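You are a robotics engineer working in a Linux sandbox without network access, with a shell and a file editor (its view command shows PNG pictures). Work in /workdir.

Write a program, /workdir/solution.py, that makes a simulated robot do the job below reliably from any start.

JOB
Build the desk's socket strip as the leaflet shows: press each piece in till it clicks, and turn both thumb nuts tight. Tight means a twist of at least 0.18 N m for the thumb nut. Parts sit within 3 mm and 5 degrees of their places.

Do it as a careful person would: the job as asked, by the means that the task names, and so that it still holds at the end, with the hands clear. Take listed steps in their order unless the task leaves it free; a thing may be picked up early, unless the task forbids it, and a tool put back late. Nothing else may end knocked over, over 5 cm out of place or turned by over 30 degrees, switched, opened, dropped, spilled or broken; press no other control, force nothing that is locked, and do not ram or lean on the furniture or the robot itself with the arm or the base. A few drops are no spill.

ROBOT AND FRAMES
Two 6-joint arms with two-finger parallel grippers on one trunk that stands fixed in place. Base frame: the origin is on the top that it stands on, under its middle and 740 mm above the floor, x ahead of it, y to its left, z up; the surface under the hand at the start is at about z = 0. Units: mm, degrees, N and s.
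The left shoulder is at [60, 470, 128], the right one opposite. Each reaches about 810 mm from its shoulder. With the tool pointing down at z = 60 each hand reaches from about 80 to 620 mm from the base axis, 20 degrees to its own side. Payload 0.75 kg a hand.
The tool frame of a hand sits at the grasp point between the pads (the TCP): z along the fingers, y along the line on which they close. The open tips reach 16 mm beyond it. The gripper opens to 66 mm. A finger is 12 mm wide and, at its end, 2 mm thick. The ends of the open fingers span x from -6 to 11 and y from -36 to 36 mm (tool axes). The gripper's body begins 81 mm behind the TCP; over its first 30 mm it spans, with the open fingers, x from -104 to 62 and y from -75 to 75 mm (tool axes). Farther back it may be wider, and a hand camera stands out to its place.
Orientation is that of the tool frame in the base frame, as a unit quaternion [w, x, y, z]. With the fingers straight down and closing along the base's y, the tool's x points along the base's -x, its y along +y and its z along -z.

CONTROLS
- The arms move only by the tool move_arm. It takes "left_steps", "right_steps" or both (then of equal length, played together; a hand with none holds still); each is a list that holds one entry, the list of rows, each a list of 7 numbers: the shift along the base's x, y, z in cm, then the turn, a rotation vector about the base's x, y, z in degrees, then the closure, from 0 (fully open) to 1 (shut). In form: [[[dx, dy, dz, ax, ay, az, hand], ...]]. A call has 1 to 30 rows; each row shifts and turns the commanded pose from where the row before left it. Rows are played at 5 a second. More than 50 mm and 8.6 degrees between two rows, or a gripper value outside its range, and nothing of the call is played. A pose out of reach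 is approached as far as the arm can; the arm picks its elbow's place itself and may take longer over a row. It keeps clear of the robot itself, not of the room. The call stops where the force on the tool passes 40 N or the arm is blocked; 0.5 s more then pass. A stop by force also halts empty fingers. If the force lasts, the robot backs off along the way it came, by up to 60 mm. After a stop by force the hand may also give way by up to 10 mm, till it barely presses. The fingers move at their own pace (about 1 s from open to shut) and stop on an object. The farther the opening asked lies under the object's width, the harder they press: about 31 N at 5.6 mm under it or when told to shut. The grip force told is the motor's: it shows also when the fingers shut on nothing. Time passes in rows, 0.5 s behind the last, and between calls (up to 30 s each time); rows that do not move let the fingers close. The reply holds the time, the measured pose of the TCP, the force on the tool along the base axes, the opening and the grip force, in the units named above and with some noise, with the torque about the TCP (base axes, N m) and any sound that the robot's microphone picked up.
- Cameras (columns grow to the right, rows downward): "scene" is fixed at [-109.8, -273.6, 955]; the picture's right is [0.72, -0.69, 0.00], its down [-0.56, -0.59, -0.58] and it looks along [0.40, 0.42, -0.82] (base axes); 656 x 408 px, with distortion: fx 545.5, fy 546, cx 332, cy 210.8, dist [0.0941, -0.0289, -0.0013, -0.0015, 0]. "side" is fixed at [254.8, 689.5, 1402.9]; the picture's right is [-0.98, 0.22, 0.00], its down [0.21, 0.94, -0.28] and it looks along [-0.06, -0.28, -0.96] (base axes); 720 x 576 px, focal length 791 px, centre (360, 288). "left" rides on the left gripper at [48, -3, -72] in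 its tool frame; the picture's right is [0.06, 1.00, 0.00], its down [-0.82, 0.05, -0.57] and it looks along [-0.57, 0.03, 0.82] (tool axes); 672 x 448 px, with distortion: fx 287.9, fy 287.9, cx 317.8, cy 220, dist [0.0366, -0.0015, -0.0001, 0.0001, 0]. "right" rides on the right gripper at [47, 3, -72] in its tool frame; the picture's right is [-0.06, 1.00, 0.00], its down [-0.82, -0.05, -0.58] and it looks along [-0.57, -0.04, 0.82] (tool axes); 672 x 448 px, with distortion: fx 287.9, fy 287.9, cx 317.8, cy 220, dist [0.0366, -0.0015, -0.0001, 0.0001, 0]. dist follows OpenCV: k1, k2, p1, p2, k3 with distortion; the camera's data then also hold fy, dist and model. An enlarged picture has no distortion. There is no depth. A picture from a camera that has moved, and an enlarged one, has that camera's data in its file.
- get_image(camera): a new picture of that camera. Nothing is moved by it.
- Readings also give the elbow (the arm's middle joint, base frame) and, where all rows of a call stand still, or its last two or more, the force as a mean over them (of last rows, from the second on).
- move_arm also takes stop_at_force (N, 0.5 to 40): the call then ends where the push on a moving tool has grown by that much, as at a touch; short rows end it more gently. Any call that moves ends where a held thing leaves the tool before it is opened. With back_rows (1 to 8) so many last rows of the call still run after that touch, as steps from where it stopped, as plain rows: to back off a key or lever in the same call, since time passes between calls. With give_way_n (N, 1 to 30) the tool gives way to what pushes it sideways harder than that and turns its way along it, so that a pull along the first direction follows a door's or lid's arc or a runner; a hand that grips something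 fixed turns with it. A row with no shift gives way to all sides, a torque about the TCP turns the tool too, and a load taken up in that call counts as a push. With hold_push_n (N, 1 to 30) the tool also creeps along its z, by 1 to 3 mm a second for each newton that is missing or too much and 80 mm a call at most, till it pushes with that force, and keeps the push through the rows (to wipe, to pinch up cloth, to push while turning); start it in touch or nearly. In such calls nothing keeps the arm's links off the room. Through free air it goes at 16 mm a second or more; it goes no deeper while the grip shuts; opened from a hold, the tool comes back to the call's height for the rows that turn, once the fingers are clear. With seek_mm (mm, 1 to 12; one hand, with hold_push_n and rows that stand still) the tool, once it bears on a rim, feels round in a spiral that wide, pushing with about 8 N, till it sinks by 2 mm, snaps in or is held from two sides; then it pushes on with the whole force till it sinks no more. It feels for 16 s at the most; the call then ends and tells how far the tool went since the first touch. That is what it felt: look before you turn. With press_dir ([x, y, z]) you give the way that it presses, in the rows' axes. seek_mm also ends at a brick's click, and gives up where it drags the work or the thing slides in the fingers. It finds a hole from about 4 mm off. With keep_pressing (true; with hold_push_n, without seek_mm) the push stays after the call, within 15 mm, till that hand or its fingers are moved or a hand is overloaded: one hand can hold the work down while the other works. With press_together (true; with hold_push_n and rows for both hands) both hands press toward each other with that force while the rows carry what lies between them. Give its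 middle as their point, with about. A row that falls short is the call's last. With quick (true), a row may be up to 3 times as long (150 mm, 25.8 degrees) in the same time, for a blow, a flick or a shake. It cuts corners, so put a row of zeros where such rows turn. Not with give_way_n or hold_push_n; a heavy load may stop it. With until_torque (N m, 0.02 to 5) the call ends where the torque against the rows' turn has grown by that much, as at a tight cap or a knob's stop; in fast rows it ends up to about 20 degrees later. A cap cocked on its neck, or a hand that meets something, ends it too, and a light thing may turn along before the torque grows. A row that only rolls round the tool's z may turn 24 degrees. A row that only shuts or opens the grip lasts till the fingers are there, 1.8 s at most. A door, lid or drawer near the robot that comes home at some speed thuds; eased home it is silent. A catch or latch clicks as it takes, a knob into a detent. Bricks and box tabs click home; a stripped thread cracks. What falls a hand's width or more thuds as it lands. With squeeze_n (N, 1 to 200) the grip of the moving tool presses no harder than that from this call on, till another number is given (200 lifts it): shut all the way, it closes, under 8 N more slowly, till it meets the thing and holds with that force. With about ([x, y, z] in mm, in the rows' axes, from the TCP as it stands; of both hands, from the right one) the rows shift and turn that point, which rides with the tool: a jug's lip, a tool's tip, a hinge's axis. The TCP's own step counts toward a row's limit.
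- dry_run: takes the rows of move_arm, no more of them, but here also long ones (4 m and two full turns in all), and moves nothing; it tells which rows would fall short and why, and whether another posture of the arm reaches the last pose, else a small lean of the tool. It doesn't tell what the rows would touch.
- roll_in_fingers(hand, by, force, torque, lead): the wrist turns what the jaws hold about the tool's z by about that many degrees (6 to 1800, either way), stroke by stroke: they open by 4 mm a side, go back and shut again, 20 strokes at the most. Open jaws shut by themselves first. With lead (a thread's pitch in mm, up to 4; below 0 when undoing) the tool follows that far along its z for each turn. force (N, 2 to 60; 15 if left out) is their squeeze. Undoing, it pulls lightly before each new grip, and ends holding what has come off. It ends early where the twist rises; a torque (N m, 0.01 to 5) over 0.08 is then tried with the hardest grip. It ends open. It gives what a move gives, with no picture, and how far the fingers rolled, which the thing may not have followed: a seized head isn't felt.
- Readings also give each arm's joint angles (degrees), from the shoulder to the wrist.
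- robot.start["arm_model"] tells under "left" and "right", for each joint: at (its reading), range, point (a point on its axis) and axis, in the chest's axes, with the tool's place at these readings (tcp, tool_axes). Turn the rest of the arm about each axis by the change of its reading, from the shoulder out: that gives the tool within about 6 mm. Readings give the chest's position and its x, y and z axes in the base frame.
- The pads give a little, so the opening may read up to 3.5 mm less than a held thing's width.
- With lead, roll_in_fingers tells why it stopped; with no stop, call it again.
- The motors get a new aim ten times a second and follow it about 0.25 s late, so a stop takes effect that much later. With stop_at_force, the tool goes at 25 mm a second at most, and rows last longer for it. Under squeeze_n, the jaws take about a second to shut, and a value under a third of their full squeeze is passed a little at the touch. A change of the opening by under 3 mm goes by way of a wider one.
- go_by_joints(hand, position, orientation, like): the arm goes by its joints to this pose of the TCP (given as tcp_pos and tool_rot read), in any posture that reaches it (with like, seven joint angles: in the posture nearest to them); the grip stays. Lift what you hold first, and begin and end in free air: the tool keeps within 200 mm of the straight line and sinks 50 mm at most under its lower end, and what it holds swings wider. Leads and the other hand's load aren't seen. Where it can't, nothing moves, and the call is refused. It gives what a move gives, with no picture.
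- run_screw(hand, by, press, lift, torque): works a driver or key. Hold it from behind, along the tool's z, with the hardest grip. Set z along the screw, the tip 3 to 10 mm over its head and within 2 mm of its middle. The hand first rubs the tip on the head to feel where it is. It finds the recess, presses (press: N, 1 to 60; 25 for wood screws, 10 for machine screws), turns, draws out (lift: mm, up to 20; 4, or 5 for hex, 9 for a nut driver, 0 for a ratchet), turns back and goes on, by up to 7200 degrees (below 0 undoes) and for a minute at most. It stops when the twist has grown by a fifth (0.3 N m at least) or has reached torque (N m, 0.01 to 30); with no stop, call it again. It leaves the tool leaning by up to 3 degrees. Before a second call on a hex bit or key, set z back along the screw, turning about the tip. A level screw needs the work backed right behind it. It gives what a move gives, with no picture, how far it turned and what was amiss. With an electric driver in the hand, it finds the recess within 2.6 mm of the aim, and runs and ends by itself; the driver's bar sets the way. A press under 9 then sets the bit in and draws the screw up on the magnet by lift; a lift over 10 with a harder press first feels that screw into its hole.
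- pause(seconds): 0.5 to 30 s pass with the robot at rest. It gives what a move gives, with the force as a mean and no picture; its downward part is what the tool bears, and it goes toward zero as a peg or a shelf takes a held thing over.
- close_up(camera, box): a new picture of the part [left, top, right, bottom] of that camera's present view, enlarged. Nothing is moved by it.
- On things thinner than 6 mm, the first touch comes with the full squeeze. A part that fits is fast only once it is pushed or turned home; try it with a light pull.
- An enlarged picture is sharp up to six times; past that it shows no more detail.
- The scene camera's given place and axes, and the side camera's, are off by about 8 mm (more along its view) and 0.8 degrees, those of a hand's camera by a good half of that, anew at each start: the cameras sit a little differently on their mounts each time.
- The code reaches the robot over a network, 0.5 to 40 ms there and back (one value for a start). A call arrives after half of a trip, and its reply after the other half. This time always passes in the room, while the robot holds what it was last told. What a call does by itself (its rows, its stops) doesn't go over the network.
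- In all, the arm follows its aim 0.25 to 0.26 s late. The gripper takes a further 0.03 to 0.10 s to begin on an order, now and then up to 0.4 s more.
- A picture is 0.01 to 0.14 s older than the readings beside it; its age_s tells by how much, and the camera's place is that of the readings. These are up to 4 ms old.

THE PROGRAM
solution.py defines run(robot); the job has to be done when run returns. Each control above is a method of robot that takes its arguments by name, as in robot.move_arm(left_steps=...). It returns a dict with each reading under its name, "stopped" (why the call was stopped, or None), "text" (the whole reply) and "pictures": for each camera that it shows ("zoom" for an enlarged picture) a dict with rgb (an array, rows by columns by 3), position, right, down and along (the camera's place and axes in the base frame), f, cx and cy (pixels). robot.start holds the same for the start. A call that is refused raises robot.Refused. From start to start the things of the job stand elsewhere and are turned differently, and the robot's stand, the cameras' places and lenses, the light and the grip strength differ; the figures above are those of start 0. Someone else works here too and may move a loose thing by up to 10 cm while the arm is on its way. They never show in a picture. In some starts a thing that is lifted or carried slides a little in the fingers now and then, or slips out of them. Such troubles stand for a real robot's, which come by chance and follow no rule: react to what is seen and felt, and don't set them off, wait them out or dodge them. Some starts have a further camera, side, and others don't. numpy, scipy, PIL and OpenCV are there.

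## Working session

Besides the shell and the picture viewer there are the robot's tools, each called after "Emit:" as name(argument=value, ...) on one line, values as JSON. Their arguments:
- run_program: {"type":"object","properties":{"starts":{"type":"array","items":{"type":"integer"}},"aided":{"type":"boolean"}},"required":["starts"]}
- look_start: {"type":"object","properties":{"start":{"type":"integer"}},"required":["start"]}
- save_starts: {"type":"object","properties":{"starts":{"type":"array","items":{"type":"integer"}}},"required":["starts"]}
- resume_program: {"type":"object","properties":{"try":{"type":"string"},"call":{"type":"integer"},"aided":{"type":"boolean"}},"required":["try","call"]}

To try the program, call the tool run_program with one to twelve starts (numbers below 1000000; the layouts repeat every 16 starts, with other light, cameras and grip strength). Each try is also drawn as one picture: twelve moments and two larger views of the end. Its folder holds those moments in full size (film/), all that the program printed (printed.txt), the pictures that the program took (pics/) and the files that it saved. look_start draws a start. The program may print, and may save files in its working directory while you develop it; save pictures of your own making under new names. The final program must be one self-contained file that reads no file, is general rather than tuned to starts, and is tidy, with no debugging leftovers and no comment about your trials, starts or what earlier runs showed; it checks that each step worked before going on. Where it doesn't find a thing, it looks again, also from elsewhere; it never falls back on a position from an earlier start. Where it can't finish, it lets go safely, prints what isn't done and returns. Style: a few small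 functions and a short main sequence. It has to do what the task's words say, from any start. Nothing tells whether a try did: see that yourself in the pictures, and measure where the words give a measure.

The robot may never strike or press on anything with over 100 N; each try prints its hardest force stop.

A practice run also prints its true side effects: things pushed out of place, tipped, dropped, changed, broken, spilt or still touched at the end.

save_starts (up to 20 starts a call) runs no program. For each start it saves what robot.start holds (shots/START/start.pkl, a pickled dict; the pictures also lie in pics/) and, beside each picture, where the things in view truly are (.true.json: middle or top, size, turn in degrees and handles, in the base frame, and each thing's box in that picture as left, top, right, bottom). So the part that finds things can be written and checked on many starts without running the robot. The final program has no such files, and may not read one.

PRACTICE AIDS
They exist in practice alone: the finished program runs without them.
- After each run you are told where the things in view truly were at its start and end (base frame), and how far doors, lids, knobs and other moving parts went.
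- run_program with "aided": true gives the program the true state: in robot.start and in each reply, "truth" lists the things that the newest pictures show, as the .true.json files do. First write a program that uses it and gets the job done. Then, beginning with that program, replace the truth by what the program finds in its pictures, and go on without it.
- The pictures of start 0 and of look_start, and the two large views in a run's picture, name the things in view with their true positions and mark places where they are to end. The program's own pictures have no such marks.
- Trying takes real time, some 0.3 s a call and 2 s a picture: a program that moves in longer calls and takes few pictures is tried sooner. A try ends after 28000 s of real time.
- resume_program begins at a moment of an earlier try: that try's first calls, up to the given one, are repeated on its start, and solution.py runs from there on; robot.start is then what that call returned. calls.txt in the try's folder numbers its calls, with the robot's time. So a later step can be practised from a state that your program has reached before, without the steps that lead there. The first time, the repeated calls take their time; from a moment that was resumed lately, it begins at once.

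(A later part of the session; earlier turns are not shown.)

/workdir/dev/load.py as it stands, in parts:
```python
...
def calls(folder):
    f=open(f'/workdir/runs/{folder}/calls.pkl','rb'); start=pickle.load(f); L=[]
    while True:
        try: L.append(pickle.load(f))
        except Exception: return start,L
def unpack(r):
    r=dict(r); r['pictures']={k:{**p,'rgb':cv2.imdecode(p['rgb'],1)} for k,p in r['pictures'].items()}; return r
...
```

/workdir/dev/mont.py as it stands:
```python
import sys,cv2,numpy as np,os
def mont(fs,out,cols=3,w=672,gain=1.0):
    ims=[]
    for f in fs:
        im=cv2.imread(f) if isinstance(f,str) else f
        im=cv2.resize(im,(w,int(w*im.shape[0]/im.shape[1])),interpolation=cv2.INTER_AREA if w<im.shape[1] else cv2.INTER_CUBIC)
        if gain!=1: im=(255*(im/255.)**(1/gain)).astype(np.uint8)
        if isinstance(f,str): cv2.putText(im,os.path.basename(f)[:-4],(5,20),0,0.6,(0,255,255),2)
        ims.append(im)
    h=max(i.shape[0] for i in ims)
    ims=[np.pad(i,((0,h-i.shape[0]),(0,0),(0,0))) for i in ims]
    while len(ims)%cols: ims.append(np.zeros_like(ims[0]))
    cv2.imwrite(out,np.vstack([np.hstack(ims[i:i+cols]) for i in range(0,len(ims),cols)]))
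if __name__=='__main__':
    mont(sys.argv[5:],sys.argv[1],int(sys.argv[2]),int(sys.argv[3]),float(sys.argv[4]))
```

```bash
cd /workdir; cat > dev/t22.py <<'E'
from load import *
s,L=calls('015_start4')
for k,(name,kw,r) in enumerate(L):
    if name=='roll_in_fingers' or 'hold_push_n' in kw and k<70: print(k+130,name,{a:b for a,b in kw.items() if 'steps' not in a},'\n',r['text'][-900:] if k<100 else '', r['stopped'], '\n',[a for a in r if 'right' not in a])
    if k>100: break
E
python3 dev/t22.py | cut -c1-400 | grep -v '^right_\|chest\|elbow'
```

```text
151 move_arm {'hold_push_n': 15, 'press_dir': [0, 0, -1], 'seek_mm': 3} 
 [-1.19, 0.32, 7.29]
left_wrist_torque: [-0.13, -0.02, 0.01]
left_finger_gap: 43.6
left_finger_force: 33.1
left_joint angles: [70.5, 32.2, 0.0, 82.2, -9.7, 84.4, -18.5]
left joints allow a turn about the tool's z of: [150.0, -190.0]
the left tool went since the first touch: [0.0, 0.0, -5.8]
heard: snap
stopped in row 10 (left hand): it sank and bears again, or is held from two sides; the commanded pose is now the measured one stopped in row 10 (left hand): it sank and bears again, or is held from two sides; the commanded pose is now the measured one 
176 move_arm {'hold_push_n': 15, 'press_dir': [0, 0, -1], 'seek_mm': 3} 
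 e: [-1.23, 3.41, 7.8]
left_wrist_torque: [0.13, 0.21, 0.01]
left_finger_gap: 44.4
left_finger_force: 33.1
left_joint angles: [69.3, 26.8, 0.0, 88.8, -2.4, 63.7, -20.9]
left joints allow a turn about the tool's z of: [150.0, -190.0]
the left tool went since the first touch: [0.0, 0.1, -6.2]
heard: snap
stopped in row 10 (left hand): it sank and bears again, or is held from two sides; the commanded pose is now the measured one stopped in row 10 (left hand): it sank and bears again, or is held from two sides; the commanded pose is now the measured one 
196 move_arm {'hold_push_n': 15, 'press_dir': [0, 0, -1], 'seek_mm': 3} 
 n force: [-0.98, 1.46, 7.11]
left_wrist_torque: [-0.18, 0.1, -0.01]
left_finger_gap: 57.5
left_finger_force: 33.1
left_joint angles: [61.6, 8.6, 0.0, 117.1, -1.5, 52.5, -29.4]
left joints allow a turn about the tool's z of: [140.0, -200.0]
the left tool went since the first touch: [0.6, -4.0, -28.1]
stopped in row 10 (left hand): it sank and bears again, or is held from two sides; the commanded pose is now the measured one stopped in row 10 (left hand): it sank and bears again, or is held from two sides; the commanded pose is now the measured one 
197 move_arm {'hold_push_n': 26, 'press_dir': [0, 0, -1]} 
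 t: 330.1
left_tcp_pos: [231.5, 160.3, 39.6]
left_tool_rot: [0.025, 0.718, 0.696, 0.003]
left_contact_force: [-5.4, 9.5, 29.2]
left_mean force: [-4.37, 8.2, 22.9]
left_wrist_torque: [0.45, 0.78, -0.04]
left_finger_gap: 57.5
left_finger_force: 33.2
left_joint angles: [61.6, 8.4, 0.0, 117.8, -1.5, 51.2, -29.2]
left joints allow a turn about the tool's z of: [140.0, -200.0]
224 roll_in_fingers {'hand': 'left', 'by': 1800, 'lead': 0.8, 'torque': 0.22} 
 t: 433.9
left_tcp_pos: [223.3, 1.2, 61.5]
left_tool_rot: [-0.016, 0.948, -0.319, 0.0]
left_contact_force: [0.4, -3.5, 0.6]
left_mean force: [1.01, -2.63, -0.08]
left_wrist_torque: [-0.03, -0.03, 0.0]
left_finger_gap: 66.1
left_finger_force: 0.1
left_joint angles: [71.2, 33.2, 0.0, 73.3, -1.2, 75.0, -145.6]
fingers rolled: 880.0
strokes: 6 None 
225 roll_in_fingers {'hand': 'left', 'by': 1800, 'lead': 0.8, 'torque': 0.22} 
 t: 502.4
left_tcp_pos: [221.9, 2.6, 58.7]
left_tool_rot: [-0.013, 0.888, -0.46, -0.003]
left_contact_force: [-0.2, 0.7, 0.6]
left_mean force: [-0.26, 0.64, -0.68]
left_wrist_torque: [0.08, 0.05, 0.01]
left_finger_gap: 66.1
left_finger_force: 0.1
left_joint angles: [71.2, 32.8, 0.0, 74.5, -0.9, 73.9, -163.4]
fingers rolled: 550.0
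strokes: 4 None 
226 roll_in_fingers {'hand': 'left', 'by': 1800, 'lead': 0.8, 'torque': 0.22} 
 t: 573.1
left_tcp_pos: [220.1, 3.8, 56.8]
left_tool_rot: [0.0, 0.339, 0.941, 0.014]
left_contact_force: [0.0, 0.1, 0.9]
left_mean force: [0.39, -0.7, 0.14]
left_wrist_torque: [0.03, 0.0, 0.0]
left_finger_gap: 38.7
left_finger_force: 0.1
left_joint angles: [71.4, 32.7, 0.0, 75.2, -1.0, 73.5, 32.1]
fingers rolled: 756.0
strokes: 7
stopped: the twist at the wrist rose to the torque asked for the twist at the wrist rose to the torque asked for 
```

```bash
cd /workdir; rm -f v/a.png; R=runs/015_start4; python3 dev/mont.py v/a.png 3 660 1.0 $R/f201_35.jpg $R/f201_36.jpg $R/f210_40.jpg $R/f229_47.jpg $R/f229_48.jpg $R/f252_55.jpg $(ls $R/f357_* | head -2) $(ls $R/f432_* | head -1); grep -A3 'f357\|f432\|f267' $R/log.txt | grep '^   f' | sort -u
```

```text
   f267_62.jpg r189 s0.80 c0.69 sh0.38 [ 0.62 -0.79  0.4   0.3   0.07 -0.13]
   f267_63.jpg r15 s0.87 c0.98 sh0.78 [ 1.11  0.15 -2.5  -0.66  2.53  0.28]
   f269_64.jpg r19 s0.88 c0.74 sh1.00 [ 1.17  1.96 -0.77  0.42  0.19  1.26]
   f357_101.jpg r189 s0.82 c0.87 sh0.30 [ 0.46 -0.62  0.97 -0.23  0.04  0.02]
   f357_102.jpg r17 s0.89 c0.84 sh0.43 [ 0.19  0.09 -1.71  1.73  0.67 -0.16]
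   f360_103.jpg r32 s0.79 c0.94 sh1.00 [ 0.15  1.04  6.69  0.8  -0.27  0.86]
   f432_131.jpg r189 s0.50 c0.64 sh0.28 [ 0.35  0.6   0.43 -0.45  0.03 -0.73]
   f432_132.jpg r36 s0.77 c0.81 sh0.59 [ 2.67 -0.92 -3.29  0.72  1.58 -0.21]
```

View /workdir/v/a.png

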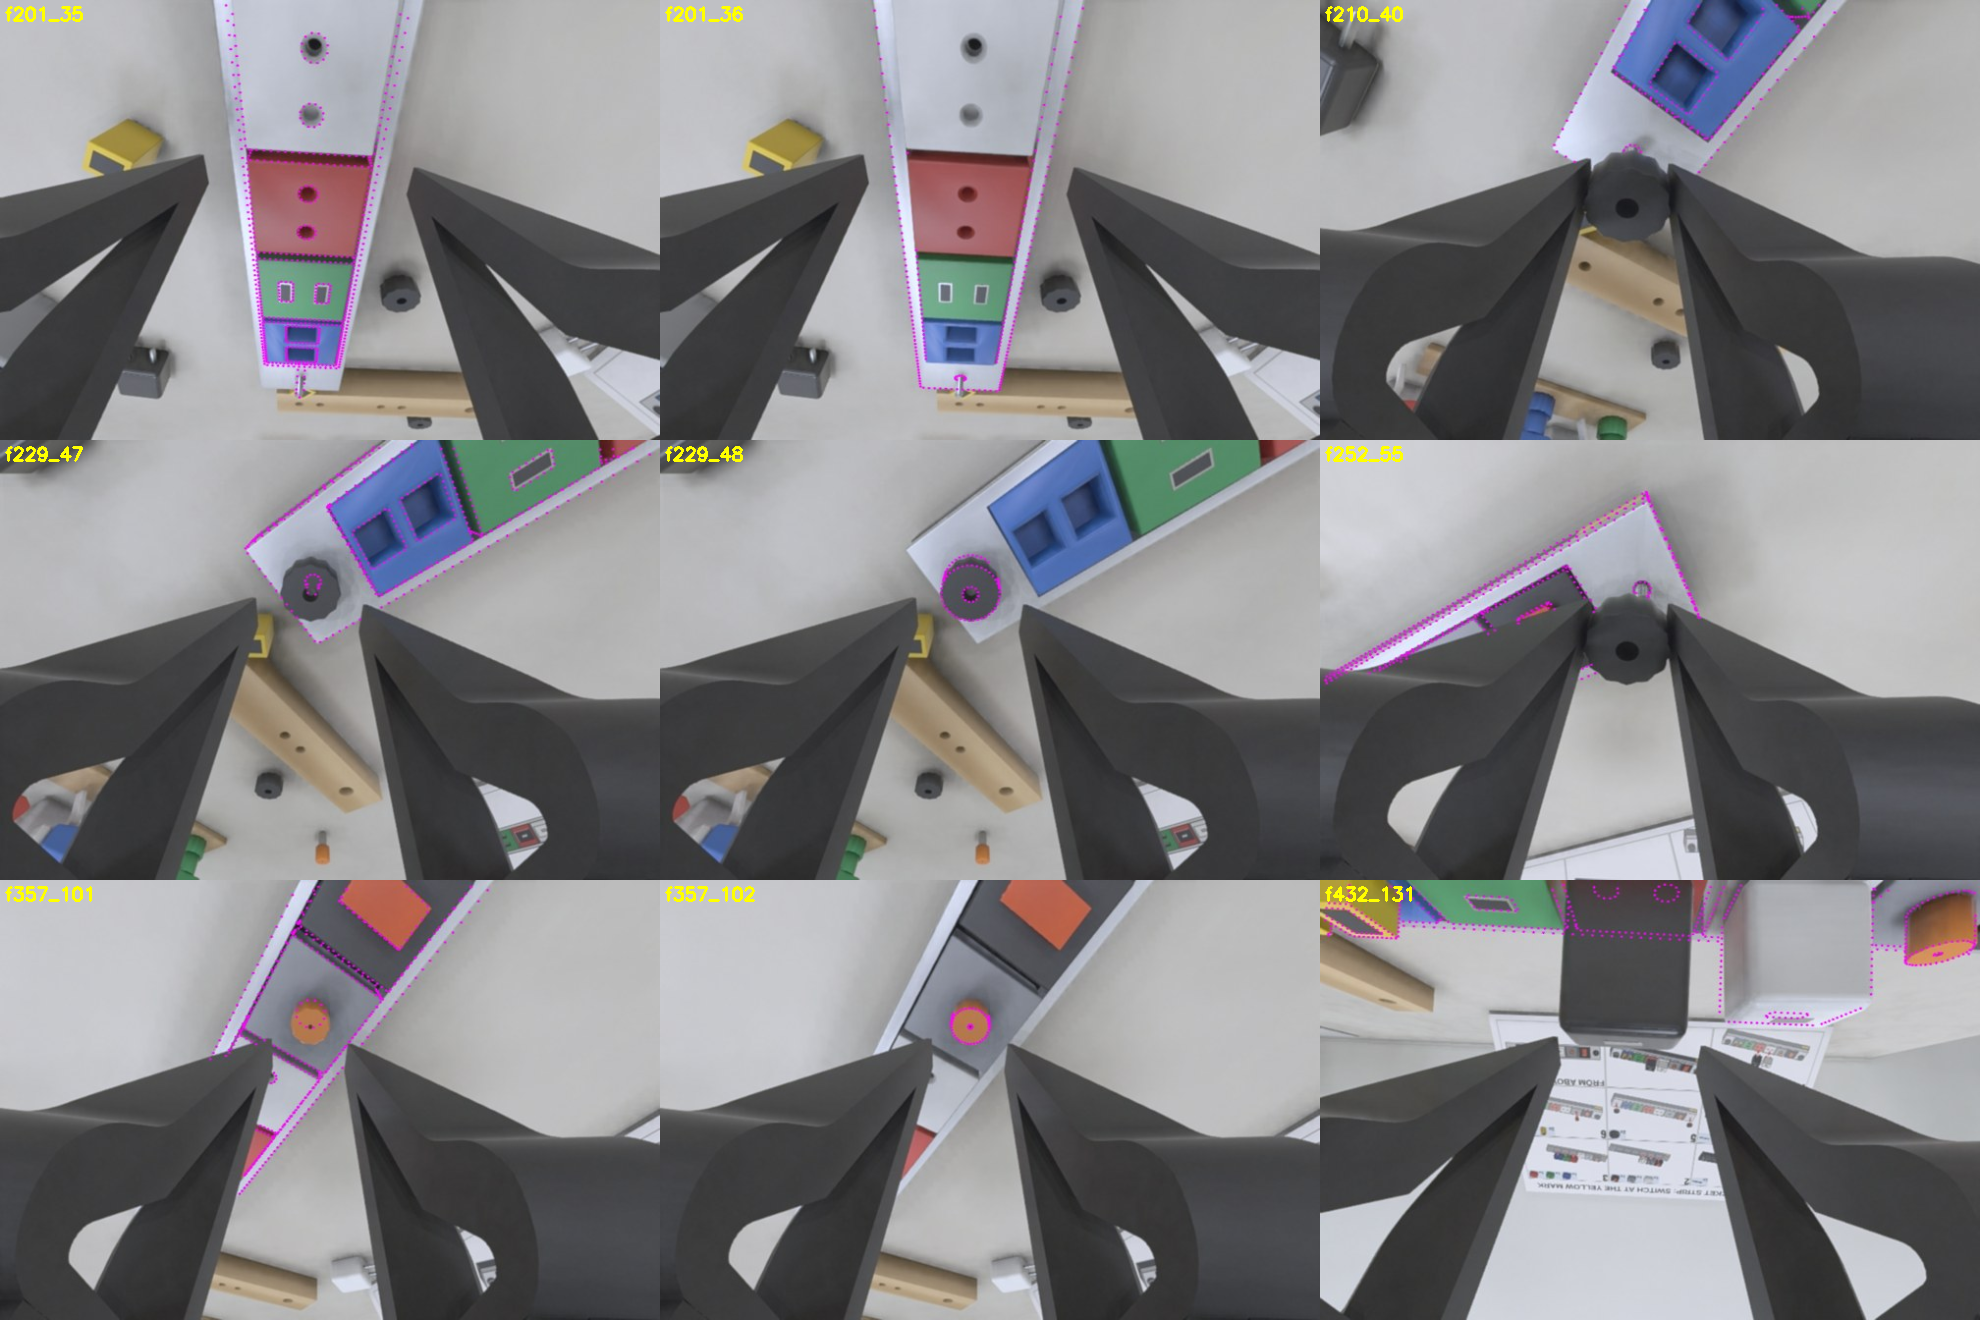

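```bash
cd /workdir; grep -n 'f0[0-9]*_\|checkpoint' runs/013_start0/log.txt | cut -c1-110 | sed -n 1,36p; rm -f v/a.png; python3 - <<'E'
import sys; sys.path.insert(0,'dev')
from load import *
ims=[]
for folder in ('013_start0','013_start4'):
    s,L=calls(folder); n=0
    for k,(name,kw,r) in enumerate(L):
        if name=='close_up' and kw['box'][2]-kw['box'][0]<600 and k>28:
            n+=1
            if n<=4: ims.append(unpack(r)['pictures']['zoom']['rgb'][:,:,::-1].copy())
mont(ims,'v/a.png',4,500,1.5)
E
```

```text
2:   f031_1.jpg r188 s0.76 c0.91 sh0.55 [ 5.71  2.56  3.14  0.11  0.95 -1.49]
7:== checkpoint 31 t=94.9 cpu=45 survey
8:   f033_2.jpg r36 s0.74 c0.95 sh1.00 [ 7.18  0.43  3.28 -0.06 -0.27  0.26]
9:   f035_3.jpg r36 s0.72 c0.85 sh1.00 [1.46 0.91 0.71 0.27 0.14 0.15]
10:== checkpoint 38 t=105.0 cpu=46 black switch module
11:   f040_4.jpg r36 s0.65 c0.89 sh1.00 [-0.1   0.18  0.37 -0.54 -0.36  0.06]
12:   f040_5.jpg r188 s0.71 c0.85 sh0.42 [ 1.78 -0.7   1.99  0.35  1.11  0.32]
15:   f042_6.jpg r36 s0.66 c0.87 sh1.00 [-0.11 -0.02 -0.28  0.48 -0.01  0.25]
16:   f042_7.jpg r188 s0.70 c0.81 sh0.37 [ 0.12 -0.08 -0.2   0.13  0.2   0.09]
21:   f047_8.jpg r36 s0.70 c0.84 sh1.00 [-0.16  0.43  0.36  0.3  -0.14 -0.09]
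22:   f047_9.jpg r188 s0.71 c0.75 sh0.34 [-0.11  0.24  0.22  0.07  0.12  0.02]
30:   f054_10.jpg r36 s0.59 c0.85 sh0.80 [-0.25 -0.15  0.48  0.25  0.03  0.16]
31:   f054_11.jpg r188 s0.68 c0.81 sh0.26 [ 0.02 -0.11 -0.37  0.19  0.11  0.09]
34:   f057_12.jpg r188 s0.59 c0.83 sh0.51 [ 0.54 -0.37  1.02  0.12  0.23 -0.02]
35:   f057_13.jpg r36 s0.66 c0.93 sh0.81 [-1.26  0.4   1.6  -0.2   1.15  0.39]
37:== checkpoint 57 t=130.1 cpu=49 black switch module
38:   f059_14.jpg r36 s0.70 c0.97 sh1.00 [ 2.03  2.41  2.53 -0.41 -0.85 90.14]
39:== checkpoint 59 t=133.6 cpu=49 grey fuse module
40:   f061_15.jpg r36 s0.66 c0.98 sh1.00 [ 0.48 -0.08  3.36 -0.19 -0.56 90.19]
41:== checkpoint 61 t=138.3 cpu=49 grey fuse module
42:   f063_16.jpg r36 s0.68 c0.97 sh1.00 [ 0.92  0.4   2.22  0.11 -0.46 -0.19]
43:   f065_17.jpg r36 s0.67 c0.96 sh1.00 [ 0.45  0.27  0.2   0.11 -0.24  0.03]
44:== checkpoint 68 t=149.7 cpu=50 grey fuse module
45:   f070_18.jpg r36 s0.69 c0.86 sh1.00 [-0.58 -0.19  1.95  0.26  0.43  0.15]
46:   f070_19.jpg r188 s0.79 c0.90 sh0.55 [-0.51 -0.46 -0.21 -0.09 -0.59  0.02]
49:   f072_20.jpg r36 s0.75 c0.97 sh1.00 [ 0.11 -0.15  0.46 -0.32 -0.11 -0.16]
50:   f072_21.jpg r188 s0.73 c0.92 sh0.60 [ 0.27  0.25 -0.14  0.1  -0.13 -0.  ]
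55:   f077_22.jpg r36 s0.81 c0.85 sh1.00 [ 0.15  0.09  0.1   0.19 -0.15  0.1 ]
56:   f077_23.jpg r188 s0.75 c0.91 sh0.61 [ 0.25  0.25  0.47  0.1  -0.   -0.05]
64:   f084_24.jpg r36 s0.82 c0.77 sh0.76 [ 0.14  0.25 -0.26 -0.36 -0.16 -0.03]
65:   f084_25.jpg r188 s0.79 c0.93 sh0.58 [ 0.16  0.13 -0.57  0.21  0.05  0.01]
68:   f087_26.jpg r188 s0.69 c0.86 sh0.79 [-0.22 -0.23  0.55 -0.2  -0.38  0.01]
69:   f087_27.jpg r36 s0.90 c0.71 sh0.78 [-0.05 -0.31  2.11 -0.69 -0.79 -0.38]
71:== checkpoint 87 t=176.0 cpu=53 grey fuse module
72:   f089_28.jpg r36 s0.85 c0.84 sh1.00 [ 2.15  4.25  5.37 -0.03 -0.7  -1.64]
73:   f091_29.jpg r36 s0.74 c0.88 sh1.00 [ 0.49 -0.29  0.32 -0.23 -0.17 -0.21]
```

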